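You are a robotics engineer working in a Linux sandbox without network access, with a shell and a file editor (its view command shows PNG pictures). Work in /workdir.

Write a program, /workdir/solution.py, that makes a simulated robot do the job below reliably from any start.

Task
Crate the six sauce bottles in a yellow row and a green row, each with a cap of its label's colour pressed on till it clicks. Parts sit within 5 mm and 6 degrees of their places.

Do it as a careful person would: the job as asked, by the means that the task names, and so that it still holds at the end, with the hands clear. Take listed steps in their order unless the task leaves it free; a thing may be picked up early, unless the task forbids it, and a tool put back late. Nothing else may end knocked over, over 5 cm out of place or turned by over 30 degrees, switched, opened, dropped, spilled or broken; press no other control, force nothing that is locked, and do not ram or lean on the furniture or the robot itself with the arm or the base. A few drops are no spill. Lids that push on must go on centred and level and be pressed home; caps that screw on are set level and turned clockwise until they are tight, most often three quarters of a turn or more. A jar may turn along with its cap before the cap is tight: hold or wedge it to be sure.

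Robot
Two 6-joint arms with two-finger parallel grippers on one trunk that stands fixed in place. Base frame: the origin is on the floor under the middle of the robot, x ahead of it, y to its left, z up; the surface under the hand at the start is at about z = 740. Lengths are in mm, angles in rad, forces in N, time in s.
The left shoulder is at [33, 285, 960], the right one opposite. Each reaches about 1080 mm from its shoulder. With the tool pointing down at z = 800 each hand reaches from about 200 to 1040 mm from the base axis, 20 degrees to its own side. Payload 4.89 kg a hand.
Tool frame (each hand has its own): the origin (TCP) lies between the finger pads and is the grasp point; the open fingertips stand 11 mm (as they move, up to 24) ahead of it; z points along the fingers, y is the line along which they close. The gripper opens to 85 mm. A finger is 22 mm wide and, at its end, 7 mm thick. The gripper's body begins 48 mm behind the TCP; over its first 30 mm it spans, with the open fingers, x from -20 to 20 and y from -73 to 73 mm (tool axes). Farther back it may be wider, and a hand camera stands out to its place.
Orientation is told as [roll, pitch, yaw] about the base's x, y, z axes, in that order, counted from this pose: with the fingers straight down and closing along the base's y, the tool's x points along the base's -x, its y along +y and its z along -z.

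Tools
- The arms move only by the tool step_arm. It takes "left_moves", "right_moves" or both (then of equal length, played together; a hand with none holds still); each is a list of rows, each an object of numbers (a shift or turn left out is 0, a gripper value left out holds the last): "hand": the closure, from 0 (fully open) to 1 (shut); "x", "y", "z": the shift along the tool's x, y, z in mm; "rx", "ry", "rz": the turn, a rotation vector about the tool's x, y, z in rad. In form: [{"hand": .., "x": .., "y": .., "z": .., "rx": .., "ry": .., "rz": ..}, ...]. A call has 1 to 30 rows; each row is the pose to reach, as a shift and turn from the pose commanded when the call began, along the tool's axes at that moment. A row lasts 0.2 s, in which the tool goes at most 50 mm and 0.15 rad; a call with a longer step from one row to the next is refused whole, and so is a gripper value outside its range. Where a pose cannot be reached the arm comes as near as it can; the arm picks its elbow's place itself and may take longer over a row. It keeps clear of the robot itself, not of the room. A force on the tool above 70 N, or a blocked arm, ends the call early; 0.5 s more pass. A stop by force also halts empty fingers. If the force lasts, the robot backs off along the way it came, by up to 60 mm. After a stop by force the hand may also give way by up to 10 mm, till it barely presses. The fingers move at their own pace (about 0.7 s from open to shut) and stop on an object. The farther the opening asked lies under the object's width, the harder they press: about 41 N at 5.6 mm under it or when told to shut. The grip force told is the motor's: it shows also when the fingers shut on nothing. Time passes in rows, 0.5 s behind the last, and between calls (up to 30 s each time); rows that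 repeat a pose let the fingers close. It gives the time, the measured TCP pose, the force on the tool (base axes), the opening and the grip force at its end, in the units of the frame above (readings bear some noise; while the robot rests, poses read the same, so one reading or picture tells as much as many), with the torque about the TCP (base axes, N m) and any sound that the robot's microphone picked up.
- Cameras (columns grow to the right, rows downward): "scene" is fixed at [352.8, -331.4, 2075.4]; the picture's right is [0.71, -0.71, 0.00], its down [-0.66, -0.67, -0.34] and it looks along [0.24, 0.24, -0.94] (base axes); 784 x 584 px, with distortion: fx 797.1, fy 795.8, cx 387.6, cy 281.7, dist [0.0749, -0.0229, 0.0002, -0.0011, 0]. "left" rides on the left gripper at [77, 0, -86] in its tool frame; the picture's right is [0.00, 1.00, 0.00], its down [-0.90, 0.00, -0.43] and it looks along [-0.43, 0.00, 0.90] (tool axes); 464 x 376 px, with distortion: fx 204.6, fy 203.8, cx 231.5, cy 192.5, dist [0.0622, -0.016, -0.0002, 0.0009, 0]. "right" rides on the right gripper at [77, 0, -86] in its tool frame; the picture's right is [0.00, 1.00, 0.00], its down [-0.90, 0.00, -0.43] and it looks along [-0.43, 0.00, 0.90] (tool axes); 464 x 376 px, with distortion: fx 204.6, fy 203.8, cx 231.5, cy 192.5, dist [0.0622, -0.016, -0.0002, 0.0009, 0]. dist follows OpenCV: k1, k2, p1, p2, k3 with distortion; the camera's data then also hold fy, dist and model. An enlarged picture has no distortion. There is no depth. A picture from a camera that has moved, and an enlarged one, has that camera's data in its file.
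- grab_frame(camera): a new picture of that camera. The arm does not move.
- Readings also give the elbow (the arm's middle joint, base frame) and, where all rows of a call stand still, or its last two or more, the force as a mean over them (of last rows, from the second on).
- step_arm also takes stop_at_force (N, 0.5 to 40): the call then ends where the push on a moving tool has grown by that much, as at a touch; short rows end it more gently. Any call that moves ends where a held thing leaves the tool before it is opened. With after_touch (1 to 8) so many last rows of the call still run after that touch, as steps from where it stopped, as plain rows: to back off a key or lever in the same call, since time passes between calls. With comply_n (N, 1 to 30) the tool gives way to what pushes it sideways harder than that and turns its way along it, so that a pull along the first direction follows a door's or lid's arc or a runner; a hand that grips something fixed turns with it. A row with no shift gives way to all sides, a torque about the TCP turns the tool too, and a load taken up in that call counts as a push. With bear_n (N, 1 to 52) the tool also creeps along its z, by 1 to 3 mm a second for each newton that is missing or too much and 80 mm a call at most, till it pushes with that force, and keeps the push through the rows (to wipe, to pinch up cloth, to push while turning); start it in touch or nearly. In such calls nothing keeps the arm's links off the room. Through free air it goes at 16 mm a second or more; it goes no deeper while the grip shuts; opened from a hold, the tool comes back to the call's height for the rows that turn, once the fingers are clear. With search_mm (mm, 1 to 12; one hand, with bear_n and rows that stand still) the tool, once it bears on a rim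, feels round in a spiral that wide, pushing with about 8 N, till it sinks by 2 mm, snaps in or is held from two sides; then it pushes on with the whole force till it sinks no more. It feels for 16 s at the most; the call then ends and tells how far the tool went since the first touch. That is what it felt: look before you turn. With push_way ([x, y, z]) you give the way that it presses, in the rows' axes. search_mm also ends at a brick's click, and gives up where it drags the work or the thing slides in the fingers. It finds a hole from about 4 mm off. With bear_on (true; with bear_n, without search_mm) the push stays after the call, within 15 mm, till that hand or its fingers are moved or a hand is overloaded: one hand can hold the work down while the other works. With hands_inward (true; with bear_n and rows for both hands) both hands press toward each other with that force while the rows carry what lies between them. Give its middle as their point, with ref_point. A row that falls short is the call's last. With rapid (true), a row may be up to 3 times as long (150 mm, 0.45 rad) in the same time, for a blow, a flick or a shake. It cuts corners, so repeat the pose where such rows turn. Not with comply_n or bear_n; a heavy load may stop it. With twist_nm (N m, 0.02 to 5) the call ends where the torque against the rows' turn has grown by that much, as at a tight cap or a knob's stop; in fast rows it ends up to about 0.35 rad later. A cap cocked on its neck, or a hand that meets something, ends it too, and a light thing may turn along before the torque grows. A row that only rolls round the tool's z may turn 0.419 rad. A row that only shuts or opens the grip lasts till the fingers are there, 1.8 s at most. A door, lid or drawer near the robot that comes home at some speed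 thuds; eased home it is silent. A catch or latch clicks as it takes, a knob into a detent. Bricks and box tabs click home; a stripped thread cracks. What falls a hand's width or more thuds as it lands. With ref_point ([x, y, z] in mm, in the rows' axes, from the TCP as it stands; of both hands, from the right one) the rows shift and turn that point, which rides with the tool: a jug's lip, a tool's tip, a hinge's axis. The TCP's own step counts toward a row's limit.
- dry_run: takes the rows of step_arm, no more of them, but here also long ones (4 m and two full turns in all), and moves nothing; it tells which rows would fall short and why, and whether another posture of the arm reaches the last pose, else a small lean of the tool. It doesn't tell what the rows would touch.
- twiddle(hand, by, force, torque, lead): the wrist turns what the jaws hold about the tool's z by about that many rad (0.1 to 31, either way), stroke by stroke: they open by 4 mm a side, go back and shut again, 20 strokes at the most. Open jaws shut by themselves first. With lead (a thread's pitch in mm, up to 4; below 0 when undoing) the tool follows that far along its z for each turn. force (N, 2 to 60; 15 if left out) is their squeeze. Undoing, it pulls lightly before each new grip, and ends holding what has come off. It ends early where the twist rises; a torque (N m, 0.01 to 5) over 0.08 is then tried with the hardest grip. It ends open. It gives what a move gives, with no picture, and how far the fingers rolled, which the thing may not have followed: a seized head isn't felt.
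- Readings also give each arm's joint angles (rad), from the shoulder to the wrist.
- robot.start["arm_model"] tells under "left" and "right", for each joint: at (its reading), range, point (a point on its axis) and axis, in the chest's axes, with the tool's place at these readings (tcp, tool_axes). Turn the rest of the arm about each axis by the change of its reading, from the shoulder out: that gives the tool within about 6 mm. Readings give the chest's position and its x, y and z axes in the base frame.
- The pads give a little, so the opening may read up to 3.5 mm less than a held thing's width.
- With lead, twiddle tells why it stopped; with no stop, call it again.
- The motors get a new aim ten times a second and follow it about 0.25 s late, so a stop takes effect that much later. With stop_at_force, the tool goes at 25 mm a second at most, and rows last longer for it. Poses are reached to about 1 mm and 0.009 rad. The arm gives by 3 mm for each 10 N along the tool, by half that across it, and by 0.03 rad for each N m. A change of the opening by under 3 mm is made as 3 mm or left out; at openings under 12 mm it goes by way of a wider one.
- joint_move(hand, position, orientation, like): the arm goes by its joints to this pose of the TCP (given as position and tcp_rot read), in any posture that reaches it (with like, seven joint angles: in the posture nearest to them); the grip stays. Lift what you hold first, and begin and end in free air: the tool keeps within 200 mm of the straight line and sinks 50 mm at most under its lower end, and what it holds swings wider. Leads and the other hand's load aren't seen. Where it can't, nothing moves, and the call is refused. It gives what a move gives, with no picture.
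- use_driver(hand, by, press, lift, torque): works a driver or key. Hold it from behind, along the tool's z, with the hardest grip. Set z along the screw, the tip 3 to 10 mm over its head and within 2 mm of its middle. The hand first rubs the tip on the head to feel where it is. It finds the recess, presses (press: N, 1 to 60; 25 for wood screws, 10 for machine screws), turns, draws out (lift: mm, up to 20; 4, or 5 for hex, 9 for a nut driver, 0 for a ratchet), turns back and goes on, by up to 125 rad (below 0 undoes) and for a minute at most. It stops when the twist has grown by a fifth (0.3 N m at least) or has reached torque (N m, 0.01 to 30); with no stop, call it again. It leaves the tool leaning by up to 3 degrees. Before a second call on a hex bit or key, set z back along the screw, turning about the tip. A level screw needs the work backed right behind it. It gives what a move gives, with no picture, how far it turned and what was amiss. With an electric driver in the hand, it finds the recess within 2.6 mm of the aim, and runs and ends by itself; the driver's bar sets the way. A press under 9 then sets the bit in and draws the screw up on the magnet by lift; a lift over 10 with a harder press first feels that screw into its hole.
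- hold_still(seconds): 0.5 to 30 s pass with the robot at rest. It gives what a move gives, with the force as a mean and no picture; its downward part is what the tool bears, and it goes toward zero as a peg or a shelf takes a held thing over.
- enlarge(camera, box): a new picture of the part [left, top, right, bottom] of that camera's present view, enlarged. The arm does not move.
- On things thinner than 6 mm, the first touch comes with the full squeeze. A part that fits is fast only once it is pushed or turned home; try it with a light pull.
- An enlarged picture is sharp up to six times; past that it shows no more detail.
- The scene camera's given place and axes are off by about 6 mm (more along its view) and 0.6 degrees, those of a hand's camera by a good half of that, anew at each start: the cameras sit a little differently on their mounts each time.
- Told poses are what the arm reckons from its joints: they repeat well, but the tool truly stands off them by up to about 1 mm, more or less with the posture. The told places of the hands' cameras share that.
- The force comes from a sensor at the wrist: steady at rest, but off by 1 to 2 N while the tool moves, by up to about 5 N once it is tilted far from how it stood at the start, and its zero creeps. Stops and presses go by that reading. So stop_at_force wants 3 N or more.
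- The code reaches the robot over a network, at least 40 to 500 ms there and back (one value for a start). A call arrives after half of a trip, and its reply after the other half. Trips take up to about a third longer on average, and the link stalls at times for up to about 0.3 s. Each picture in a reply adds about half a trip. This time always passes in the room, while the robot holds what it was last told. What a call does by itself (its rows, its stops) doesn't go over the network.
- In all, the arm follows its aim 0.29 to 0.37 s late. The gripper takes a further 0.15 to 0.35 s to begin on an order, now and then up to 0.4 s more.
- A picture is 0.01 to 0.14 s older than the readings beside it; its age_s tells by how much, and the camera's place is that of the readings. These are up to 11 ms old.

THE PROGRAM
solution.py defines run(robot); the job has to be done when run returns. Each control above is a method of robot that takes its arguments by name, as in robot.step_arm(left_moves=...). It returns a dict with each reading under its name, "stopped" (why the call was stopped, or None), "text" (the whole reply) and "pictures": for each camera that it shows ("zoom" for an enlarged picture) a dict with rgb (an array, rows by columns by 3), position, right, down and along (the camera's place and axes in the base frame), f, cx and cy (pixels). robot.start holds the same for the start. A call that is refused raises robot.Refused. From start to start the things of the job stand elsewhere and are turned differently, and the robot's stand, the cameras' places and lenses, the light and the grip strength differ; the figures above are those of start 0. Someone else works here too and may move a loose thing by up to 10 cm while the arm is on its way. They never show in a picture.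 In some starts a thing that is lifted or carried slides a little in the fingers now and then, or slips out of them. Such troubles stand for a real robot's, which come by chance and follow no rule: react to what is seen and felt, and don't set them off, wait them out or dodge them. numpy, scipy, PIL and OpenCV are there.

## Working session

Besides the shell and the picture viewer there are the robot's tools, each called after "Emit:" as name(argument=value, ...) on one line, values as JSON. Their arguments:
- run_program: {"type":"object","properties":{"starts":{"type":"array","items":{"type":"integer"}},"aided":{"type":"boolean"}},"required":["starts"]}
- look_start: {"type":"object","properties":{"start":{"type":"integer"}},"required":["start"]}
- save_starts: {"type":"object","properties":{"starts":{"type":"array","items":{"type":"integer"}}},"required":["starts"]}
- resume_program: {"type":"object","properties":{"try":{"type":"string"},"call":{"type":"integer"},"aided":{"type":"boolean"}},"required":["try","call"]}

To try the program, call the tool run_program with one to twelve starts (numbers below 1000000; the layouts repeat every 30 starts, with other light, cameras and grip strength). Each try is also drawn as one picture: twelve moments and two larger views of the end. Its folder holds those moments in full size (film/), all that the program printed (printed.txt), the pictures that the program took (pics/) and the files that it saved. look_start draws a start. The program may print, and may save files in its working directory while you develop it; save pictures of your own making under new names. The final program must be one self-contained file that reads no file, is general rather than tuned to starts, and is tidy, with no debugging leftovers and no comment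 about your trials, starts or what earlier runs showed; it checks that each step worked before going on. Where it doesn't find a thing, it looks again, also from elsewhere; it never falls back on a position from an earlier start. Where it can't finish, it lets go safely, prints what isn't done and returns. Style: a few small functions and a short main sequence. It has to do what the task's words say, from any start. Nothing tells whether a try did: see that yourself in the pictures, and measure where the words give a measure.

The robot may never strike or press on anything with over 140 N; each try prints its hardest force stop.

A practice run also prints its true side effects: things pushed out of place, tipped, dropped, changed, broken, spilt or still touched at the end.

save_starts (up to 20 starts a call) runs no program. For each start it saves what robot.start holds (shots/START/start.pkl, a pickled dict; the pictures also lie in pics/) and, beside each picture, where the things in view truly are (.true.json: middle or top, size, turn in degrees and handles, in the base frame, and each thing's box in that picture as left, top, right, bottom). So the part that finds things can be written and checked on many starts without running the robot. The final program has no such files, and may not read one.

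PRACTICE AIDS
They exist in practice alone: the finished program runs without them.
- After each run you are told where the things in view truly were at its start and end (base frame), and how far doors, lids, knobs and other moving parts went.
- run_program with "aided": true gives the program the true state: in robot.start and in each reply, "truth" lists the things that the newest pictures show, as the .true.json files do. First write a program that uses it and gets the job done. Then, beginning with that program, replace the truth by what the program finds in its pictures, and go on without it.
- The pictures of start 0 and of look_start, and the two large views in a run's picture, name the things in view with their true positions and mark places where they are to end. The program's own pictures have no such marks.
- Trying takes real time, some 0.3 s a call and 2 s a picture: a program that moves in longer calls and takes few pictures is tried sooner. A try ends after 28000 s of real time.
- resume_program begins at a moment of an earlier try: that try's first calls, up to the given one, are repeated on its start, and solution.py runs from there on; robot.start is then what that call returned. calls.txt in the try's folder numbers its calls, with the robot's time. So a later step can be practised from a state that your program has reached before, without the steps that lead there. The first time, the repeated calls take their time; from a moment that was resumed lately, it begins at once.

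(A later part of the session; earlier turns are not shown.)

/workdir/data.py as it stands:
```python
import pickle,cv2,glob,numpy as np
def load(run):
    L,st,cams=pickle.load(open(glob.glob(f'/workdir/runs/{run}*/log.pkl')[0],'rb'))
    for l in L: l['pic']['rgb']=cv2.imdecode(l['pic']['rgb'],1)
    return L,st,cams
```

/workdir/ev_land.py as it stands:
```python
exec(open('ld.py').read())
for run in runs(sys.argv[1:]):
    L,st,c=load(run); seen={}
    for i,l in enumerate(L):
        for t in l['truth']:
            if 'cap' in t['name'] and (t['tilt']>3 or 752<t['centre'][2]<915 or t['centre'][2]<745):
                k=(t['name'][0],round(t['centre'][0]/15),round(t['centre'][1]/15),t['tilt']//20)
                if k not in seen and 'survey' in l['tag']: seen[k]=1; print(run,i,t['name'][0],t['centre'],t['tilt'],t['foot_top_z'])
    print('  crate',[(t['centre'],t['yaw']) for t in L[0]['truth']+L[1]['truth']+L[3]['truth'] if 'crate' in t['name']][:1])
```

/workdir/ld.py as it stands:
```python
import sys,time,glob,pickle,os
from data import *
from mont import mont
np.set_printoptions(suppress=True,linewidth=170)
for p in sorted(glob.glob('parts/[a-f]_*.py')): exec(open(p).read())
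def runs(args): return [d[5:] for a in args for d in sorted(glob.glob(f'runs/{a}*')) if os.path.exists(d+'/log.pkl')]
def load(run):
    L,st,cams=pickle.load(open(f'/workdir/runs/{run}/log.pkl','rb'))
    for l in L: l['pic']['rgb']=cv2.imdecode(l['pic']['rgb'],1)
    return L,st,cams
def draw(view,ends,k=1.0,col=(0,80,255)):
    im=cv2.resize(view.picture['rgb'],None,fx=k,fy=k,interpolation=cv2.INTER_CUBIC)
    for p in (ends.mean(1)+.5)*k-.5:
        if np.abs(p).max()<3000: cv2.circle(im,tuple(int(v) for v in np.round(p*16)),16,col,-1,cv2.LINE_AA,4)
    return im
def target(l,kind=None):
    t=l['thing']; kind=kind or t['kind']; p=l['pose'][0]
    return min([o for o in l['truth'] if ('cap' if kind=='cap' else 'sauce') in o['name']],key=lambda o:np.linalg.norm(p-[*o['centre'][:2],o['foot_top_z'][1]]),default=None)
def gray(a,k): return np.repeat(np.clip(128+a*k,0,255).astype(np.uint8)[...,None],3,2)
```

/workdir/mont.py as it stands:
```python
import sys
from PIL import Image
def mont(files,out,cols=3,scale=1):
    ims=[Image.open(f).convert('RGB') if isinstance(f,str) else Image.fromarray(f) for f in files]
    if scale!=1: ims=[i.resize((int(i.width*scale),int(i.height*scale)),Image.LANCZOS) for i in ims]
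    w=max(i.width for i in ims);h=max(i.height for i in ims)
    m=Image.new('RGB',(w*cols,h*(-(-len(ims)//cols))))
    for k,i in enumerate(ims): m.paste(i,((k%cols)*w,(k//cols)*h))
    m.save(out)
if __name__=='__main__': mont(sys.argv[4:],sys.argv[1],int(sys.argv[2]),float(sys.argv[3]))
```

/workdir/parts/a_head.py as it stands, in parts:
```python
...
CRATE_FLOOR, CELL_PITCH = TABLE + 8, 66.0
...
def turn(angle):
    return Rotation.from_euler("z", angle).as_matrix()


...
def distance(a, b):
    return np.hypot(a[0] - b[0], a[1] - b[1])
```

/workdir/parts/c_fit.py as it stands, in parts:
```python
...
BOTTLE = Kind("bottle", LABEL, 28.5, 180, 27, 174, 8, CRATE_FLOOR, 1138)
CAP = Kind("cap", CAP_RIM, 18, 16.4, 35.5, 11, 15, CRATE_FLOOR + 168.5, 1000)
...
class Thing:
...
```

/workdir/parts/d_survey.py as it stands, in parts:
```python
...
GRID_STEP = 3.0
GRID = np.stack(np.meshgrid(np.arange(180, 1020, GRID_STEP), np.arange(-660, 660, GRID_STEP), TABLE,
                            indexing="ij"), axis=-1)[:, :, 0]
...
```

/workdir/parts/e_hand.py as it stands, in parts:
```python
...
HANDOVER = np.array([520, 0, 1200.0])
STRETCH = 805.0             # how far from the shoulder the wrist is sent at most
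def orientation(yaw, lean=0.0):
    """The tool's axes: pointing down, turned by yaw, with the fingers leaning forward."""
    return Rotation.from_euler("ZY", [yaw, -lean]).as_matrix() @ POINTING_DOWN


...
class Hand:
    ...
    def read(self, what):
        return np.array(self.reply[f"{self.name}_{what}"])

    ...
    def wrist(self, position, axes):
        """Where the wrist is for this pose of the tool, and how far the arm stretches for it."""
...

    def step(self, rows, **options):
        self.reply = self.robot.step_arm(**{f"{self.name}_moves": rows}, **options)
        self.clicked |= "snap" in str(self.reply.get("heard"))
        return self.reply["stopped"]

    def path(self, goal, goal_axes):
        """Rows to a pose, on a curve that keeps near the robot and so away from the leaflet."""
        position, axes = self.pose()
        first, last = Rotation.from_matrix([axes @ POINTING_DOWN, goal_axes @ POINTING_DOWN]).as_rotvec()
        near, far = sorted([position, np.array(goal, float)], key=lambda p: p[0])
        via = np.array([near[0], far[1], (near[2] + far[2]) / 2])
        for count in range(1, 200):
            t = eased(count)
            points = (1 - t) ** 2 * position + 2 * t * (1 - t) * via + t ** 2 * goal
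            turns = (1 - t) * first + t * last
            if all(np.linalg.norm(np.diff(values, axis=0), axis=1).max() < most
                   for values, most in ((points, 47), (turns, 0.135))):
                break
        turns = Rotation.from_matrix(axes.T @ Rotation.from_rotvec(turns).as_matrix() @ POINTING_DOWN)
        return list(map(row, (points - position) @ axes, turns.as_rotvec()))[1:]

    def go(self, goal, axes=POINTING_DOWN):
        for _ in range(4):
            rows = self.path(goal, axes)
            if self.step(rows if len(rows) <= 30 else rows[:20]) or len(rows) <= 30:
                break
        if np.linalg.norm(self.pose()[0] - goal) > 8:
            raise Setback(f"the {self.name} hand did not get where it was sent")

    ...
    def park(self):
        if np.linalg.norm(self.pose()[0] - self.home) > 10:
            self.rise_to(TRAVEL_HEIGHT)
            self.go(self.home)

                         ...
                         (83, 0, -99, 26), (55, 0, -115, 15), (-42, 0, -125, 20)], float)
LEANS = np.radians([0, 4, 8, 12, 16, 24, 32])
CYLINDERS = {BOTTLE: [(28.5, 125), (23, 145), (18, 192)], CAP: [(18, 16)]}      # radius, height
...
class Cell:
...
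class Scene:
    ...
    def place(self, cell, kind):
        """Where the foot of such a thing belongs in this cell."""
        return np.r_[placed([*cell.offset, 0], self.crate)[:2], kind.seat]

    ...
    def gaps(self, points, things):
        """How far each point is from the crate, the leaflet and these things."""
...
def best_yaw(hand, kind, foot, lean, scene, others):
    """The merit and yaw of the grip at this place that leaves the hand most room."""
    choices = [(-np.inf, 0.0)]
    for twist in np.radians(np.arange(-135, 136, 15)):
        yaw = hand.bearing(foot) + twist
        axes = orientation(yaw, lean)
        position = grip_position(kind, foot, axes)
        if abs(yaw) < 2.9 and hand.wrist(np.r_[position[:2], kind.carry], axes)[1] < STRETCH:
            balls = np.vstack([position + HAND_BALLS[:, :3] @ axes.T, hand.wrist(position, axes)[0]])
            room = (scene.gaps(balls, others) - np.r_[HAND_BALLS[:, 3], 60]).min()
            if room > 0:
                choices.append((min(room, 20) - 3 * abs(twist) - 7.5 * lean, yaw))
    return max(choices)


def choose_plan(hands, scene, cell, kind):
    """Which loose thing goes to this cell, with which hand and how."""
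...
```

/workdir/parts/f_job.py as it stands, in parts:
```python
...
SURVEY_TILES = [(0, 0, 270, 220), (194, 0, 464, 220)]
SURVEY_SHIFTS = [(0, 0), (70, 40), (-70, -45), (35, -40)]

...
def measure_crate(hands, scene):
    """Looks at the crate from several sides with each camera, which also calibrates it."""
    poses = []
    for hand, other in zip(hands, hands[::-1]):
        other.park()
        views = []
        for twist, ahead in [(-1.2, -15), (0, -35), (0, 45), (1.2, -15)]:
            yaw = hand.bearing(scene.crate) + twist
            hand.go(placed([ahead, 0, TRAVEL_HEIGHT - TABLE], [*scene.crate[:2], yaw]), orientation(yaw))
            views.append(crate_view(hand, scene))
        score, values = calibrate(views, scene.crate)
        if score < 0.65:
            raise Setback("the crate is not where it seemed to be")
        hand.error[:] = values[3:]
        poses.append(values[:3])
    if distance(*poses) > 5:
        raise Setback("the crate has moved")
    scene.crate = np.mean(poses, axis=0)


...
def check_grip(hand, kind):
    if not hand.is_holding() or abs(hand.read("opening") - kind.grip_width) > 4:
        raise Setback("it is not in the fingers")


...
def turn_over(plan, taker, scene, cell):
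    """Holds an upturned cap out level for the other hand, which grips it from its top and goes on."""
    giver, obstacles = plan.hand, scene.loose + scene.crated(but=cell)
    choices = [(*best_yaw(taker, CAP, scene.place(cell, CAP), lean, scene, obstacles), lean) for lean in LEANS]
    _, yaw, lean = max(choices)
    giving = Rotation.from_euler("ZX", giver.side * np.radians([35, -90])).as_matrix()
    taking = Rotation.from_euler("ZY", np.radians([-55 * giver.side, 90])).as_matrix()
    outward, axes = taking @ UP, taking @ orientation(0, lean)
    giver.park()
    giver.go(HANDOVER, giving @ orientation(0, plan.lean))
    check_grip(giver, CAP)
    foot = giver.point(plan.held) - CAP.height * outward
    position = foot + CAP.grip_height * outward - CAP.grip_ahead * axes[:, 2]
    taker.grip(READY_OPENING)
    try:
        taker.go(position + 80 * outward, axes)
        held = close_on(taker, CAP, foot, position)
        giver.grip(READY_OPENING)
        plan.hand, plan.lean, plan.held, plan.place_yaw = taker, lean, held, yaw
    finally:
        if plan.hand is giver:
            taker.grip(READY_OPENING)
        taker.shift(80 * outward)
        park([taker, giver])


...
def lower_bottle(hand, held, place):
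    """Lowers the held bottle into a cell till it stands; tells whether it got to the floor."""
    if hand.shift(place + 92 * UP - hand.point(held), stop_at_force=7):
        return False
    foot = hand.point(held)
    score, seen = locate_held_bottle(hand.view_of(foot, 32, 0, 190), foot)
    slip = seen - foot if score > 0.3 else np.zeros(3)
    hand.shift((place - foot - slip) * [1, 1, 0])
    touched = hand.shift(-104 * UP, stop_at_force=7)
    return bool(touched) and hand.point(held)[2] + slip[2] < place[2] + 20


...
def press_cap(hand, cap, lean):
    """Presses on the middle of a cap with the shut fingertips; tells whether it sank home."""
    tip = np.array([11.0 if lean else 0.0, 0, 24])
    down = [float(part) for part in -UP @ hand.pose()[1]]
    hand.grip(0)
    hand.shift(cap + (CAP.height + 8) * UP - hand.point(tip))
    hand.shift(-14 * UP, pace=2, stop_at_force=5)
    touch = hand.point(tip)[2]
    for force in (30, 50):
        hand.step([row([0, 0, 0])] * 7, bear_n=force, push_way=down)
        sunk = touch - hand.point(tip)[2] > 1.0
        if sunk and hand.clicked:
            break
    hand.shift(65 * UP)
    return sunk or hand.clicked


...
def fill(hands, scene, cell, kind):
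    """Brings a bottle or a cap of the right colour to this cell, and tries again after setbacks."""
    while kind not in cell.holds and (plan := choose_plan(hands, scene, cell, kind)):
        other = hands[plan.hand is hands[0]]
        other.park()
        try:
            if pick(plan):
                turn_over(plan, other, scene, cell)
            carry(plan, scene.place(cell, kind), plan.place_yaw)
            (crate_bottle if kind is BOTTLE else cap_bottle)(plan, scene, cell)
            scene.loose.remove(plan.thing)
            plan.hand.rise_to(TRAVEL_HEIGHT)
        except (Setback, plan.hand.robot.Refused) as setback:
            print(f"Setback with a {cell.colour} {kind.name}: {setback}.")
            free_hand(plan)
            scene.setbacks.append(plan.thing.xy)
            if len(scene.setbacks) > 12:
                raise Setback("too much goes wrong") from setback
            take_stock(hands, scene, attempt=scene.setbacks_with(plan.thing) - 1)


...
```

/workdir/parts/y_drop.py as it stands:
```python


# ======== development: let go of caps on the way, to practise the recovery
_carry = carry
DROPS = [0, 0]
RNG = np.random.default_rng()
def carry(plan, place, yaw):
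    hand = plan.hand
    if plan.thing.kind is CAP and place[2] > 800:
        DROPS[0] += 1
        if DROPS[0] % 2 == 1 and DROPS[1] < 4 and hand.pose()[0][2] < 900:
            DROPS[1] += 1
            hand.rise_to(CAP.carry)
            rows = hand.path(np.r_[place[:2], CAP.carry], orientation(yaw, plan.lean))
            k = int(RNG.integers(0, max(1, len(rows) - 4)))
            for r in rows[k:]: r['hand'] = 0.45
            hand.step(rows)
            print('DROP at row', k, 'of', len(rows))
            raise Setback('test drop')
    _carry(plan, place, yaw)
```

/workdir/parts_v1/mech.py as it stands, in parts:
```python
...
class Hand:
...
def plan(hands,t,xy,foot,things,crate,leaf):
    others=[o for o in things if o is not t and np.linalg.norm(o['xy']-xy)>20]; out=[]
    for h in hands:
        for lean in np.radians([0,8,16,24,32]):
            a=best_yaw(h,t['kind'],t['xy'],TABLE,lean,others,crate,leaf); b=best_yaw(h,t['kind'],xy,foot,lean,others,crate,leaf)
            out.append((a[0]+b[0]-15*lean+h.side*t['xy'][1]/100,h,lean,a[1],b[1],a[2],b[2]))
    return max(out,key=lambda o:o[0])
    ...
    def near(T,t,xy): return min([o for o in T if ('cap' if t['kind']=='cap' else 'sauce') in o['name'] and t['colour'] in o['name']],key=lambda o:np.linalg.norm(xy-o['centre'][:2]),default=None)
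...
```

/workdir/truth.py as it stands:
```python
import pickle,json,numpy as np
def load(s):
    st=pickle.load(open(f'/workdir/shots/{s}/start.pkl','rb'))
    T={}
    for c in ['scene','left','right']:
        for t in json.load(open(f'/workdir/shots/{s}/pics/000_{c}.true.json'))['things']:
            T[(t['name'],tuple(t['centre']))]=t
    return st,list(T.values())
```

```bash
cd /workdir && python - <<'EOF'
def sub(path, old, new):
    s=open(path).read(); assert s.count(old)==1,(path,old,s.count(old)); open(path,'w').write(s.replace(old,new))
B,C,D,E,F=['parts/'+n+'.py' for n in('b_view','c_fit','d_survey','e_hand','f_job')]
sub(E,'''    def step(self, rows''','''    def reaches(self, position, axes):
        """Whether this pose is neither too far out nor too near the robot's own body."""
        back = position - 242 * axes[:, 2]
        return back[0] > 245 and distance(back, self.shoulder) > 305 and self.wrist(position, axes)[1] < STRETCH

    def step(self, rows''')
sub(E,'hand.wrist(np.r_[position[:2], kind.carry], axes)[1] < STRETCH:','hand.reaches(np.r_[position[:2], kind.carry], axes):')
sub(E,'[0, 4, 8, 12, 16, 24, 32]','[0, 4, 8, 12, 16, 24, 32, -16, -28]')
sub(E,'- 7.5 * lean, yaw','- max(7.5 * lean, -30 * lean), yaw')
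sub(E,'via = np.array([near[0], far[1]','via = np.array([max(near[0], self.home[0]), far[1]')
sub(F,'tip = np.array([11.0 if lean else 0.0, 0, 24])','tip = np.array([11 * np.sign(lean), 0, 24])')
sub(F,'[(0, 0), (70, 40), (-70, -45), (35, -40)]','[(0, 0), (-150, -45), (70, 40), (-60, 35)]')
sub(F,'< place[2] + 20','< place[2] + 12')
sub(F,'''            scene.loose.remove(plan.thing)
''','')
sub(F,'''        other.park()
        try:
            if pick''','''        other.park()
        scene.loose.remove(plan.thing)
        try:
            if pick''')
sub(F,'''    giver.park()
    giver.go(HANDOVER, giving @ orientation(0, plan.lean))
    check_grip(giver, CAP)
''','''    giver.park()
    check_grip(giver, CAP)
    giver.go(HANDOVER, giving @ orientation(0, plan.lean))
    check_grip(giver, CAP)
''')
sub(D,'np.arange(180, 1020, GRID_STEP)','np.arange(165, 1020, GRID_STEP)')
EOF
cat ev_plan.py | head -40
```

```text
exec(open('ld.py').read())
import truth,types
for s in range(30):
    st,T=truth.load(s); robot=types.SimpleNamespace(start=st); hands=[Hand(robot,'left'),Hand(robot,'right')]; sc=Scene()
    for t in T:
        if 'crate' in t['name']: sc.crate=np.r_[t['centre'][:2],np.radians(t['yaw'])]
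        elif 'leaf' in t['name']: a=np.radians(t['yaw']+90); sc.leaflet=np.r_[t['centre'][:2]-96.5*np.array([np.cos(a),np.sin(a)]),a]
        else: sc.loose.append(Thing(CAP if 'cap' in t['name'] else BOTTLE,t['name'].split()[0],np.array(t['centre'][:2])))
    back = 1 if turn(sc.crate[2])[0, 1] > 0 else -1
    for colour, side in (("green", back), ("yellow", -back)):
        cells = [Cell(colour, (CELL_PITCH * u, CELL_PITCH * side / 2)) for u in (-1, 0, 1)]
        sc.cells += sorted(cells, key=lambda cell: -sc.place(cell, BOTTLE)[0])
    out=[];n=len(sc.loose);t0=time.time()
    for colour in('green','yellow'):
        for kind in(BOTTLE,CAP):
            for cell in sc.cells:
                if cell.colour!=colour: continue
                try: p=choose_plan(hands,sc,cell,kind) or {}[0]
                except KeyError: out.append('XX' if any(t.kind is kind and t.colour==colour for t in sc.loose) else '--'); cell.holds.append(kind); continue
                sc.loose.remove(p.thing); oth=sc.loose+[Thing(BOTTLE,'',sc.place(c,BOTTLE)[:2]) for c in sc.cells if c.holds]
                A=orientation(p.pick_yaw,p.lean); P=grip_position(kind,np.r_[p.thing.xy,TABLE],A)
                room=(sc.gaps(P+HAND_BALLS[:,:3]@A.T,oth)-HAND_BALLS[:,3]).min(); cell.holds.append(kind)
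                out.append('%s%d/%d'%(p.hand.name[0],min(room,99),round(np.degrees(p.lean))))
    print(s,n,' '.join(out))
```

```bash
cd /workdir && python ev_plan.py | awk '/XX|\/-|[lr][0-9]\//' ; cat > ev_moved.py <<'EOF'
exec(open('ld.py').read())
import truth,types,copy
from multiprocessing import Pool
def one(s):
    rng=np.random.default_rng(s); res=[]
    st,T=truth.load(s); robot=types.SimpleNamespace(start=st); hands=[Hand(robot,'left'),Hand(robot,'right')]; sc=Scene()
    for t in T:
        if 'crate' in t['name']: sc.crate=np.r_[t['centre'][:2],np.radians(t['yaw'])]
        elif 'leaf' in t['name']: a=np.radians(t['yaw']+90); sc.leaflet=np.r_[t['centre'][:2]-96.5*np.array([np.cos(a),np.sin(a)]),a]
        else: sc.loose.append(Thing(CAP if 'cap' in t['name'] else BOTTLE,t['name'].split()[0],np.array(t['centre'][:2])))
    back = 1 if turn(sc.crate[2])[0, 1] > 0 else -1
    for colour, side in (("green", back), ("yellow", -back)):
        sc.cells += [Cell(colour, (CELL_PITCH * u, CELL_PITCH * side / 2)) for u in (-1, 0, 1)]
    G=[t for t in sc.loose if t.kind is CAP and t.colour=='green']; rest=[t for t in sc.loose if t.colour=='yellow']
    for k in range(24):
        t=G[k%len(G)]; a=rng.uniform(0,6.28); xy=t.xy+rng.uniform(50,100)*np.array([np.cos(a),np.sin(a)])
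        gap=sc.gaps(np.array([[*xy,745]]),rest)[0]-18
        if gap<5: continue
        ok=[]
        for stage in (0,1):
            for c in sc.cells: c.holds=[BOTTLE] if c.colour=='green' or stage else []
            sc.loose=[Thing(CAP,'green',xy)]+[r for r in rest if not stage]
            ok.append(choose_plan(hands,sc,sc.cells[1],CAP) is not None)
        res.append((s,*xy.round(),round(gap),*ok))
    return res
R=sum(Pool(4).map(one,range(30)),[]); print(len(R),'no plan at once',sum(not r[4] for r in R),'never',sum(not r[4] and not r[5] for r in R))
print([tuple(map(int,r)) for r in R if not r[4]])
EOF
python ev_moved.py; grep -h -B1 "has moved\|is not where" runs/01[012]_*/printed.txt | grep true | cut -c1-120
```

```text
20 12 r58/0 l71/0 r56/16 r22/0 r26/0 l24/4 r99/0 l99/8 l43/8 r22/0 r98/0 l5/0
605 no plan at once 2 never 1
[(3, 700, 200, 23, 0, 1), (20, 833, -49, 24, 0, 0)]
```

```bash
cd /workdir && sed -i 's/DROPS\[0\] % 2 == 1 and DROPS\[1\] < 4/DROPS[0] in (2, 6)/' parts/y_drop.py && cat parts/[a-f]_*.py parts/y_drop.py parts/z_dev.py > solution.py; python -c "import solution"
```

```text
(no output)
```

Emit:
run_program(starts=[0,1,2,4,26,29], aided=true)

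```text
start 0: the program ran to its end; ended at 799 s after 498 calls; force stops 0; side effects: none; picture: runs/017_start0/film.png
truly, at the start (base frame, mm): bottle crate middle [752.0, -21.0, 781.0], turned -14.0 degrees; yellow label sauce bottle middle [760.0, 387.0, 830.0], turned 141.0 degrees; yellow label sauce bottle middle [759.0, -189.0, 830.0], turned -141.0 degrees; yellow label sauce bottle middle [711.0, 187.0, 830.0], turned -3.0 degrees; green label sauce bottle middle [565.0, -335.0, 830.0], turned 119.0 degrees; green label sauce bottle middle [838.0, 198.0, 830.0], turned 84.0 degrees; green label sauce bottle middle [742.0, -315.0, 830.0], turned 179.0 degrees; yellow bottle cap middle [505.0, 109.0, 748.0], turned -52.0 degrees; yellow bottle cap middle [548.0, -180.0, 748.0], turned 2.0 degrees; yellow bottle cap middle [648.0, -206.0, 748.0], turned -5.0 degrees; green bottle cap middle [489.0, 30.0, 748.0], turned -40.0 degrees; green bottle cap middle [577.0, -117.0, 748.0], turned -159.0 degrees; green bottle cap middle [833.0, -293.0, 748.0], turned -153.0 degrees
truly, at the end (base frame, mm): bottle crate middle [755.0, -22.0, 781.0], turned -14.0 degrees; yellow label sauce bottle middle [748.0, -53.0, 838.0], turned 79.0 degrees; yellow label sauce bottle middle [810.0, -70.0, 838.0], turned -119.0 degrees; yellow label sauce bottle middle [683.0, -37.0, 838.0], turned -35.0 degrees; green label sauce bottle middle [827.0, -7.0, 838.0], turned 137.0 degrees; green label sauce bottle middle [764.0, 11.0, 838.0], turned 69.0 degrees; green label sauce bottle middle [699.0, 27.0, 838.0], turned -170.0 degrees; yellow bottle cap middle [683.0, -37.0, 923.0], turned -71.0 degrees; yellow bottle cap middle [748.0, -53.0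, 923.0], turned 126.0 degrees; yellow bottle cap middle [810.0, -70.0, 923.0], turned 0.0 degrees; green bottle cap middle [764.0, 11.0, 923.0], turned -29.0 degrees; green bottle cap middle [640.0, 39.0, 758.0], turned 76.0 degrees; green bottle cap middle [827.0, -7.0, 923.0], turned -134.0 degrees

start 1: the program ran to its end; ended at 1122 s after 665 calls; force stops 0; side effects: tuco bottle cap on the floor; picture: runs/017_start1/film.png
truly, at the start (base frame, mm): bottle crate middle [657.0, -94.0, 781.0], turned -90.0 degrees; yellow label sauce bottle middle [736.0, 117.0, 830.0], turned 139.0 degrees; yellow label sauce bottle middle [540.0, -299.0, 830.0], turned -160.0 degrees; yellow label sauce bottle middle [865.0, 235.0, 830.0], turned -58.0 degrees; green label sauce bottle middle [507.0, -198.0, 830.0], turned -45.0 degrees; green label sauce bottle middle [635.0, 101.0, 830.0], turned 86.0 degrees; green label sauce bottle middle [658.0, -323.0, 830.0], turned 19.0 degrees; yellow bottle cap middle [661.0, 240.0, 748.0], turned -95.0 degrees; yellow bottle cap middle [535.0, -14.0, 748.0], turned 97.0 degrees; yellow bottle cap middle [772.0, -293.0, 748.0], turned 157.0 degrees; green bottle cap middle [445.0, -338.0, 748.0], turned 134.0 degrees; green bottle cap middle [798.0, -138.0, 748.0], turned -22.0 degrees; green bottle cap middle [445.0, -53.0, 748.0], turned -146.0 degrees
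truly, at the end (base frame, mm): bottle crate middle [657.0, -94.0, 781.0], turned -90.0 degrees; yellow label sauce bottle middle [622.0, -26.0, 838.0], turned 125.0 degrees; yellow label sauce bottle middle [545.0, -184.0, 768.0], turned -174.0 degrees; yellow label sauce bottle middle [624.0, -95.0, 838.0], turned 2.0 degrees; green label sauce bottle middle [690.0, -94.0, 838.0], turned -14.0 degrees; green label sauce bottle middle [689.0, -161.0, 838.0], turned 97.0 degrees; green label sauce bottle middle [690.0, -28.0, 838.0], turned 45.0 degrees; yellow bottle cap middle [6.0, -993.0, 8.0], turned -5.0 degrees; yellow bottle cap middle [624.0, -95.0, 923.0], turned 132.0 degrees; yellow bottle cap middle [622.0, -26.0, 923.0], turned -166.0 degrees; green bottle cap middle [690.0, -28.0, 923.0], turned -176.0 degrees; green bottle cap middle [689.0, -161.0, 923.0], turned -20.0 degrees; green bottle cap middle [690.0, -94.0, 923.0], turned -123.0 degrees

start 2: the program ran to its end; ended at 628 s after 374 calls; force stops 0; side effects: none; picture: runs/017_start2/film.png
truly, at the start (base frame, mm): bottle crate middle [601.0, 120.0, 781.0], turned -79.0 degrees; yellow label sauce bottle middle [777.0, 372.0, 830.0], turned -31.0 degrees; yellow label sauce bottle middle [759.0, -222.0, 830.0], turned 70.0 degrees; yellow label sauce bottle middle [517.0, 483.0, 830.0], turned -55.0 degrees; green label sauce bottle middle [580.0, -99.0, 830.0], turned -121.0 degrees; green label sauce bottle middle [366.0, 270.0, 830.0], turned -46.0 degrees; green label sauce bottle middle [704.0, -131.0, 830.0], turned -93.0 degrees; yellow bottle cap middle [377.0, 66.0, 748.0], turned -168.0 degrees; yellow bottle cap middle [733.0, 75.0, 748.0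], turned -124.0 degrees; yellow bottle cap middle [635.0, 304.0, 748.0], turned 173.0 degrees; green bottle cap middle [474.0, 15.0, 748.0], turned -89.0 degrees; green bottle cap middle [557.0, -188.0, 748.0], turned 29.0 degrees; green bottle cap middle [419.0, -37.0, 748.0], turned -96.0 degrees
truly, at the end (base frame, mm): bottle crate middle [601.0, 120.0, 781.0], turned -79.0 degrees; yellow label sauce bottle middle [567.0, 114.0, 838.0], turned -58.0 degrees; yellow label sauce bottle middle [554.0, 178.0, 838.0], turned 104.0 degrees; yellow label sauce bottle middle [580.0, 49.0, 838.0], turned -82.0 degrees; green label sauce bottle middle [620.0, 193.0, 838.0], turned -129.0 degrees; green label sauce bottle middle [644.0, 64.0, 838.0], turned -51.0 degrees; green label sauce bottle middle [632.0, 126.0, 838.0], turned -43.0 degrees; yellow bottle cap middle [580.0, 49.0, 923.0], turned -156.0 degrees; yellow bottle cap middle [554.0, 178.0, 923.0], turned -3.0 degrees; yellow bottle cap middle [567.0, 114.0, 923.0], turned 42.0 degrees; green bottle cap middle [620.0, 193.0, 923.0], turned -73.0 degrees; green bottle cap middle [644.0, 64.0, 923.0], turned 74.0 degrees; green bottle cap middle [632.0, 126.0, 923.0], turned -89.0 degrees

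start 4: the program ran to its end; ended at 733 s after 373 calls; force stops 0; side effects: none; picture: runs/017_start4/film.png
truly, at the start (base frame, mm): bottle crate middle [611.0, 44.0, 781.0], turned 97.0 degrees; yellow label sauce bottle middle [696.0, 292.0, 830.0], turned 136.0 degrees; yellow label sauce bottle middle [570.0, -255.0, 830.0], turned -7.0 degrees; yellow label sauce bottle middle [838.0, 394.0, 830.0], turned 108.0 degrees; green label sauce bottle middle [372.0, -160.0, 830.0], turned -132.0 degrees; green label sauce bottle middle [509.0, 413.0, 830.0], turned 161.0 degrees; green label sauce bottle middle [386.0, 30.0, 830.0], turned 158.0 degrees; yellow bottle cap middle [597.0, 224.0, 748.0], turned -18.0 degrees; yellow bottle cap middle [459.0, -133.0, 748.0], turned 64.0 degrees; yellow bottle cap middle [731.0, 93.0, 748.0], turned 0.0 degrees; green bottle cap middle [398.0, 222.0, 748.0], turned 94.0 degrees; green bottle cap middle [474.0, 204.0, 748.0], turned -165.0 degrees; green bottle cap middle [744.0, -303.0, 748.0], turned -142.0 degrees; leaflet middle [907.0, 27.0, 873.0], turned -94.0 degrees
truly, at the end (base frame, mm): bottle crate middle [611.0, 44.0, 781.0], turned 97.0 degrees; yellow label sauce bottle middle [578.0, 42.0, 838.0], turned 107.0 degrees; yellow label sauce bottle middle [570.0, 106.0, 838.0], turned 21.0 degrees; yellow label sauce bottle middle [584.0, -24.0, 838.0], turned 85.0 degrees; green label sauce bottle middle [644.0, 47.0, 838.0], turned -104.0 degrees; green label sauce bottle middle [650.0, -17.0, 838.0], turned 125.0 degrees; green label sauce bottle middle [635.0, 113.0, 838.0], turned 165.0 degrees; yellow bottle cap middle [578.0, 42.0, 923.0], turned -166.0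 degrees; yellow bottle cap middle [584.0, -24.0, 923.0], turned 78.0 degrees; yellow bottle cap middle [570.0, 106.0, 923.0], turned 109.0 degrees; green bottle cap middle [635.0, 113.0, 923.0], turned 90.0 degrees; green bottle cap middle [644.0, 47.0, 923.0], turned 177.0 degrees; green bottle cap middle [650.0, -17.0, 923.0], turned -88.0 degrees

start 26: the program ran to its end; ended at 637 s after 371 calls; force stops 0; side effects: none; picture: runs/017_start26/film.png
truly, at the start (base frame, mm): bottle crate middle [630.0, -50.0, 781.0], turned -90.0 degrees; yellow label sauce bottle middle [621.0, 329.0, 830.0], turned -67.0 degrees; yellow label sauce bottle middle [548.0, -246.0, 830.0], turned -64.0 degrees; yellow label sauce bottle middle [717.0, 237.0, 830.0], turned -26.0 degrees; green label sauce bottle middle [802.0, -338.0, 830.0], turned 30.0 degrees; green label sauce bottle middle [764.0, 99.0, 830.0], turned -100.0 degrees; green label sauce bottle middle [758.0, -83.0, 830.0], turned 145.0 degrees; yellow bottle cap middle [598.0, 182.0, 748.0], turned -86.0 degrees; yellow bottle cap middle [585.0, 110.0, 748.0], turned -157.0 degrees; yellow bottle cap middle [476.0, 161.0, 748.0], turned -89.0 degrees; green bottle cap middle [472.0, -96.0, 748.0], turned 21.0 degrees; green bottle cap middle [445.0, -167.0, 748.0], turned -66.0 degrees; green bottle cap middle [347.0, -43.0, 748.0], turned 5.0 degrees; leaflet middle [915.0, -70.0, 873.0], turned -91.0 degrees
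truly, at the end (base frame, mm): bottle crate middle [630.0, -50.0, 781.0], turned -90.0 degrees; yellow label sauce bottle middle [597.0, 17.0, 838.0], turned -92.0 degrees; yellow label sauce bottle middle [597.0, -117.0, 838.0], turned -38.0 degrees; yellow label sauce bottle middle [597.0, -49.0, 838.0], turned -52.0 degrees; green label sauce bottle middle [664.0, 16.0, 838.0], turned 60.0 degrees; green label sauce bottle middle [662.0, -49.0, 838.0], turned -128.0 degrees; green label sauce bottle middle [663.0, -116.0, 838.0], turned 174.0 degrees; yellow bottle cap middle [597.0, -117.0, 923.0], turned -145.0 degrees; yellow bottle cap middle [597.0, -49.0, 923.0], turned -108.0 degrees; yellow bottle cap middle [597.0, 17.0, 923.0], turned -94.0 degrees; green bottle cap middle [663.0, -116.0, 923.0], turned -5.0 degrees; green bottle cap middle [664.0, 16.0, 923.0], turned -49.0 degrees; green bottle cap middle [662.0, -49.0, 923.0], turned -2.0 degrees

start 29: the program ran to its end; ended at 633 s after 404 calls; force stops 0; side effects: none; picture: runs/017_start29/film.png
truly, at the start (base frame, mm): bottle crate middle [629.0, -81.0, 781.0], turned -91.0 degrees; yellow label sauce bottle middle [560.0, 153.0, 830.0], turned -33.0 degrees; yellow label sauce bottle middle [586.0, -380.0, 830.0], turned -33.0 degrees; yellow label sauce bottle middle [755.0, -29.0, 830.0], turned -80.0 degrees; green label sauce bottle middle [708.0, -477.0, 830.0], turned -74.0 degrees; green label sauce bottle middle [734.0, 291.0, 830.0], turned 34.0 degrees; green label sauce bottle middle [634.0, -279.0, 830.0], turned 89.0 degrees; yellow bottle cap middle [663.0, 205.0, 748.0], turned -155.0 degrees; yellow bottle cap middle [416.0, -74.0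, 748.0], turned -163.0 degrees; yellow bottle cap middle [428.0, 38.0, 748.0], turned -149.0 degrees; green bottle cap middle [513.0, -159.0, 748.0], turned 136.0 degrees; green bottle cap middle [470.0, 129.0, 748.0], turned 178.0 degrees; green bottle cap middle [470.0, -238.0, 748.0], turned 68.0 degrees
truly, at the end (base frame, mm): bottle crate middle [629.0, -81.0, 781.0], turned -91.0 degrees; yellow label sauce bottle middle [596.0, -80.0, 838.0], turned -49.0 degrees; yellow label sauce bottle middle [597.0, -14.0, 838.0], turned -1.0 degrees; yellow label sauce bottle middle [595.0, -148.0, 838.0], turned -67.0 degrees; green label sauce bottle middle [664.0, -16.0, 838.0], turned -36.0 degrees; green label sauce bottle middle [662.0, -82.0, 838.0], turned -10.0 degrees; green label sauce bottle middle [659.0, -149.0, 838.0], turned 130.0 degrees; yellow bottle cap middle [597.0, -14.0, 923.0], turned -174.0 degrees; yellow bottle cap middle [595.0, -148.0, 923.0], turned -165.0 degrees; yellow bottle cap middle [596.0, -80.0, 923.0], turned -118.0 degrees; green bottle cap middle [659.0, -149.0, 923.0], turned -175.0 degrees; green bottle cap middle [662.0, -82.0, 923.0], turned 143.0 degrees; green bottle cap middle [664.0, -16.0, 923.0], turned 93.0 degrees
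```

```bash
cd /workdir; python rep.py 017 | cut -c1-170 | grep -v INCOMPLETE; python ev_land.py 017; grep -m1 -B16 -A6 "Setback with a yellow bottle" runs/017_start1/printed.txt | cut -c1-250;  grep -m1 -B14 -A3 "green cap: [^t]\|green cap: the" runs/017_start0/printed.txt | cut -c1-250
```

```text
017_start0 table -0.00/77.3 held 0.69/3.5 neck 0.67/2.0 cap 0.82/1.8 slide -0 tilt 2.2 n6 rate 0.05 rate 0.91 flet 0.41 merit 16 snaps p30,p30,p30,p30,p30 p50:0
          carry r 230.1 [762.6  10.2 999.5] [-0.002  0.     0.544] F [ 0.  -0.5 -0.5] o 47.3 0.1   thud
      DROP at row 2 of 8
      Setback with a green cap: test drop.
      Setback with a green cap: it does not go over the mouth.
         choose_plan NOPLAN
          carry r 582.8 [748.6 -52.6 998.5] [0.    0.002 0.487] F [ 0.5 -0.4  0. ] o 47.3 0.1   thud
      DROP at row 0 of 9
      Setback with a yellow cap: test drop.
      Setback with a yellow cap: it has moved.
         choose_plan NOPLAN
      Not done: a cell of the green row has no cap.
017_start1 table 0.20/213.6 held 0.64/2.4 neck 0.95/1.3 cap 0.86/1.7 slide -0 tilt 1.6 n5 rate 0.13 rate 0.88 flet 0.47 merit 31 snaps p30,p30,p30,p30,p30 p50:0
      Setback with a green bottle: it is not in the fingers.
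          carry r 307.0 [689.7 -94.1 999.9] [ 0.003 -0.004  0.996] F [-1.5 -0.5  0.1] o 47.3 0.1   thud
      DROP at row 4 of 11
      Setback with a green cap: test drop.
      Setback with a yellow bottle: it is not in the fingers.
      Setback with a yellow bottle: it is not where it was.
      Setback with a yellow bottle: it is not where it was.
         choose_plan NOPLAN
          carry l 774.8 [622.9 -94.2 999.6] [ 0.     0.002 -0.738] F [-0.2  0.7  0.5] o 47.3 0.1   thud
      DROP at row 10 of 15
      Setback with a yellow cap: test drop.
          park l 782.4 [ 401.2  400.9 1151.4] [ 0.003  0.002 -0.003] F [-0.1  0.6  0.9] o 49.9 0.0   thud, thud
      Setback with a yellow cap: it is not where it was.
         choose_plan NOPLAN
      Not done: a cell of the yellow row has no bottle.
017_start2 table 0.76/1.5 held 0.61/2.0 neck 0.80/1.3 cap 0.75/1.5 slide -0 tilt 1.8 n6 rate 0.02 rate 0.89 flet 0.41 merit 27 snaps p30,p30,p30,p30,p30,p30 p50:0
          carry r 219.1 [ 633.5  126.  1000.5] [-0.002 -0.002  1.023] F [-0.8  0.2 -0.3] o 47.1 0.1   thud
      DROP at row 3 of 10
      Setback with a green cap: test drop.
          carry l 485.9 [567.  113.8 999. ] [ 0.01   0.    -0.547] F [ 0.6  0.6 -0.1] o 46.4 0.1   thud
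      DROP at row 1 of 9
      Setback with a yellow cap: test drop.
017_start26 table 0.78/2.2 held 0.66/1.9 neck 0.92/1.5 cap 0.74/1.5 slide -3 tilt 2.1 n6 rate 0.10 rate 0.85 flet 0.31 merit 33 snaps p30,p30,p30,p30,p30,p30 p50:0
          carry r 222.7 [ 664.7  -49.5 1000.3] [0.    0.005 0.808] F [ 0.4 -0.5 -0.5] o 46.8 0.0   thud
      DROP at row 3 of 9
      Setback with a green cap: test drop.
          carry l 530.2 [ 597.3  -50.6 1000.3] [-0.003 -0.003 -0.723] F [ 0.6  0.5 -0.8] o 46.4 0.1   thud
      DROP at row 5 of 10
      Setback with a yellow cap: test drop.
017_start29 table 0.02/69.1 held 0.68/1.8 neck 0.88/1.1 cap 0.81/1.2 slide -1 tilt 1.7 n6 rate -0.02 rate 0.91 flet 0.39 merit 35 snaps p30,p30,p30,p30,p30,p30 p50:0
          carry l 213.1 [ 662.5  -82.9 1000. ] [-0.002  0.003 -0.963] F [ 0.1 -0.2 -0.2] o 47.2 0.1   thud
      DROP at row 3 of 10
      Setback with a green cap: test drop.
      Setback with a green cap: it has moved.
          carry l 538.9 [596.6 -81.7 999. ] [-0.002  0.007 -0.747] F [-0.2 -0.4 -0.4] o 46.7 0.1   thud
      DROP at row 3 of 8
      Setback with a yellow cap: test drop.
017_start4 table 0.77/1.9 held 0.65/2.8 neck 0.71/2.1 cap 0.82/2.0 slide -1 tilt 1.7 n6 rate 0.03 rate 0.90 flet 0.45 merit 30 snaps p30,p30,p30,p30,p30,p30 p50:0
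          carry l 265.5 [ 644.1   48.3 1000.3] [ 0.    -0.001 -0.827] F [-0.5  0.6 -0.9] o 46.4 0.1   thud
      DROP at row 3 of 11
      Setback with a green cap: test drop.
          carry l 564.0 [ 576.3   41.2 1000.6] [ 0.003  0.004 -0.634] F [ 0.5  0.5 -0.5] o 46.7 0.1   thud
      DROP at row 0 of 8
      Setback with a yellow cap: test drop.
017_start0 72 g [640.0, 39.0, 758.0] 90 [733.0, 783.0]
017_start0 142 y [616.0, -219.0, 748.0] 180 [740.0, 757.0]
  crate [([752.0, -21.0, 781.0], -14.0)]
017_start1 193 y [6.0, -993.0, 8.0] 180 [0.0, 17.0]
  crate [([657.0, -94.0, 781.0], -90.0)]
017_start2 94 y [661.0, 356.0, 748.0] 180 [740.0, 757.0]
  crate [([601.0, 120.0, 781.0], -79.0)]
017_start26 46 g [521.0, -10.0, 748.0] 180 [740.0, 757.0]
  crate [([630.0, -50.0, 781.0], -90.0)]
017_start29 46 g [486.0, -34.0, 748.0] 180 [740.0, 757.0]
  crate [([629.0, -81.0, 781.0], -91.0)]
017_start4 94 y [624.0, 244.0, 748.0] 180 [740.0, 757.0]
  crate [([611.0, 44.0, 781.0], 97.0)]
    press_cap r 417.3 [ 687.7 -159.6  965.3] [0.    0.005 0.92 ] F [-0.9 -0.3  0.1] o 0.0 22.4   
    press_cap r 420.2 [ 687.6 -159.6  956.5] [0.    0.005 0.92 ] F [-1.3 -0.7  1.5] o 0.0 20.8  stopped in row 10 (right hand): the force on the tool changed by as much as was asked; the commanded pose now lies on the row's line, as far along as  
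    press_cap r 422.7 [ 687.9 -160.   954.7] [-0.007  0.     0.92 ] F [-4.2 -1.7 29.9] o 0.0 20.6 30  snap
    press_cap r 424.4 [ 688.1 -160.1 1004.8] [0.    0.003 0.92 ] F [-1.5  0.  -0.5] o 0.0 22.8   
   locate #89 0.91 [ 687.8 -161.   916.5] true [689.0, -161.0, 923.0] [915.0, 932.0] tilt 0 err [-1.2 -0. ]
   choose_plan PLAN yellow bottle [ 537. -298.] -> [623.6 -27.1 748. ] right merit 43 lean 0.00 yaws 0.25 0.61
    pick r 428.1 [ 536.2 -297.6 1000. ] [ 0.002 -0.004  0.249] F [-0.9 -0.3 -0.1] o 0.0 23.0   
    pick r 430.0 [ 536.3 -297.4 1000. ] [ 0.002 -0.002  0.249] F [-1.  -0.2 -0.1] o 49.7 0.0   
   locate #90 0.84 [ 539.9 -297.9  740. ] true [540.0, -299.0, 830.0] [740.0, 920.0] tilt 0 err [-0.1  1.1]
    pick r 432.2 [ 540.2 -297.7  966.7] [ 0.002 -0.002  0.249] F [-1.4  0.   0.4] o 49.7 0.0   
   locate #91 0.84 [ 539.8 -298.   740. ] true [540.0, -299.0, 830.0] [740.0, 920.0] tilt 0 err [-0.2  1. ]
    close_on r 435.9 [ 539.8 -298.   922.2] [ 0.002 -0.002  0.249] F [-1.6 -0.4  0. ] o 49.7 0.2   
    close_on r 438.2 [ 539.8 -298.1  922.3] [ 0.002 -0.002  0.249] F [-1.5 -0.5  0.1] o 26.5 30.4   
    carry r 439.7 [ 539.3 -298.   951.5] [ 0.002 -0.002  0.249] F [-1.3 -0.3 -5.2] o 26.5 31.1   
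    carry r 441.6 [ 540.2 -298.2 1077.4] [ 0.    -0.005  0.249] F [-1.7 -0.5 -0.2] o 0.0 24.8  stopped in row 5 (right hand): the held thing left the tool; the commanded pose is now the measured one 
    carry r 443.2 [ 539.9 -298.1 1137.9] [ 0.002 -0.004  0.249] F [-1.4  0.1 -0.2] o 0.0 24.9   
Setback with a yellow bottle: it is not in the fingers.
    free_hand r 445.1 [ 539.9 -298.  1138.2] [ 0.002 -0.002  0.249] F [-1.6 -0.1 -0.3] o 50.4 0.1   
    park r 447.6 [ 399.8 -400.5 1149.3] [ 0.002 -0.002  0.003] F [-1.2 -0.4 -0.1] o 50.4 0.1   
   find_crate 0.70 [654.   -93.    -1.57] [([657.0, -94.0, 781.0], -90.0)]
   fit_crate 0.30 [655.78 -93.37  -1.58] [([657.0, -94.0, 781.0], -90.0)]
   fit_crate 0.30 [655.78 -93.37  -1.58] [([657.0, -94.0, 781.0], -90.0)]
   find_supplies (Counter(), [('yb', 735.0, 116.0), ('yb', 865.0, 236.0), ('yb', 527.0, -216.0), ('yc', 661.0, 242.0), ('yc', 533.0, -14.0), ('yc', 773.0, -292.0)])
   locate #69 0.78 [700.6  26.9 748. ] true [699.0, 28.0, 838.0] [748.0, 928.0] tilt 0 err [ 1.6 -1.1]
    lower_cap l 312.8 [697.2  29.2 967. ] [ 0.002 -0.283 -0.553] F [0.3 1.8 0.2] o 35.3 40.4   
    lower_cap l 314.5 [697.5  29.2 963.6] [ 0.002 -0.281 -0.553] F [0.6 1.6 0.3] o 35.3 40.8  stopped in row 5 (left hand): the force on the tool changed by as much as was asked; the commanded pose now lies on the row's line, as far along as th 
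    cap_bottle l 315.6 [697.4  29.  978.5] [ 0.002 -0.281 -0.553] F [-0.1  1.  -1. ] o 35.3 40.5   
    lower_cap l 316.9 [ 693.5   28.9 1008.1] [ 0.002 -0.281 -0.553] F [ 0.2  1.4 -0.8] o 35.3 40.7   
   locate #70 0.78 [700.5  27.  748. ] true [699.0, 28.0, 838.0] [748.0, 928.0] tilt 0 err [ 1.5 -1. ]
    lower_cap l 318.5 [696.3  29.1 966.7] [ 0.002 -0.283 -0.553] F [0.  1.8 0. ] o 35.3 41.0   
    lower_cap l 320.3 [696.4  29.  964.2] [ 0.002 -0.281 -0.553] F [0.5 1.2 0.7] o 35.3 41.2  stopped in row 5 (left hand): the force on the tool changed by as much as was asked; the commanded pose now lies on the row's line, as far along as th 
    cap_bottle l 321.4 [696.6  29.1 978.7] [ 0.    -0.281 -0.553] F [ 0.3  1.2 -0.9] o 35.3 40.7   
    lower_cap l 322.6 [ 693.4   29.1 1008.4] [ 0.002 -0.281 -0.553] F [ 0.5  1.9 -0.7] o 35.3 40.4   
   locate #71 0.78 [700.5  27.1 748. ] true [699.0, 28.0, 838.0] [748.0, 928.0] tilt 0 err [ 1.5 -0.9]
    lower_cap l 324.2 [696.6  29.1 966.7] [ 0.002 -0.283 -0.553] F [0.6 1.3 0.2] o 35.3 41.3   
    lower_cap l 326.0 [696.6  28.9 964.1] [ 0.002 -0.281 -0.553] F [-0.1  1.3  0.9] o 35.3 40.9  stopped in row 5 (left hand): the force on the tool changed by as much as was asked; the commanded pose now lies on the row's line, as far along as th 
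    cap_bottle l 327.0 [696.5  28.7 979.1] [ 0.002 -0.281 -0.553] F [ 0.5  0.3 -0.9] o 35.3 40.6   
Setback with a green cap: it does not go over the mouth.
    carry l 328.3 [ 696.6   28.9 1008.7] [ 0.002 -0.281 -0.553] F [ 0.3  1.  -1.2] o 35.3 40.7   
    carry l 329.8 [ 632.2   39.7 1000.6] [ 0.002 -0.279 -0.326] F [-0.2  1.5  0. ] o 35.3 40.5   
    free_hand l 332.2 [632.2  38.9 794.3] [ 0.002 -0.279 -0.328] F [0.  0.7 0.5] o 35.3 40.7   
```

```bash
cd /workdir; ls; ls parts runs; wc -l parts/*; cat build.sh
```

```text
base.py
build.sh
cal.pkl
chk.py
data.py
ev_cal.py
ev_col.py
ev_col2.py
ev_flip.py
ev_geo.py
ev_held.py
ev_hollow.py
ev_land.py
ev_lda.py
ev_loc.py
ev_mix.py
ev_moved.py
ev_plan.py
ev_prof.py
ev_ring.py
ev_survey.py
ev_track.py
fitcrate.py
ld.py
mont.py
parts
parts_v1
pics
rep.py
runs
shots
show.py
solution.py
start0
t.py
truth.py
v
parts:
a_head.py
b_view.py
c_fit.py
d_survey.py
e_hand.py
f_job.py
mech.py
y_drop.py
y_flip.py
y_probe.py
z_dev.py

runs:
003_start23
004_start6
005_start6
006_start0
006_start1
007_start0
008_start1
008_start2
008_start3
008_start33
008_start4
008_start5
010_start20
011_start10
011_start11
011_start12
011_start13
011_start14
011_start15
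011_start16
011_start7
011_start8
011_start9
012_start15
012_start17
012_start18
012_start19
012_start21
012_start22
012_start23
012_start24
012_start25
012_start26
012_start27
012_start28
013_start0
013_start1
013_start2
013_start29
013_start3
013_start4
014_start0
015_start17
015_start26
015_start5
015_start6
016_start26
017_start0
017_start1
017_start2
017_start26
017_start29
017_start4
   42 parts/a_head.py
   44 parts/b_view.py
  177 parts/c_fit.py
   97 parts/d_survey.py
  234 parts/e_hand.py
  338 parts/f_job.py
  155 parts/mech.py
   20 parts/y_drop.py
   17 parts/y_flip.py
   23 parts/y_probe.py
   47 parts/z_dev.py
 1194 total
cd /workdir; if [ "$1" = final ]; then cat parts/[a-f]_*.py > solution.py; else cat parts/[a-f]_*.py parts/z_dev.py > solution.py; fi; python -c "import solution"; wc -l solution.py
```

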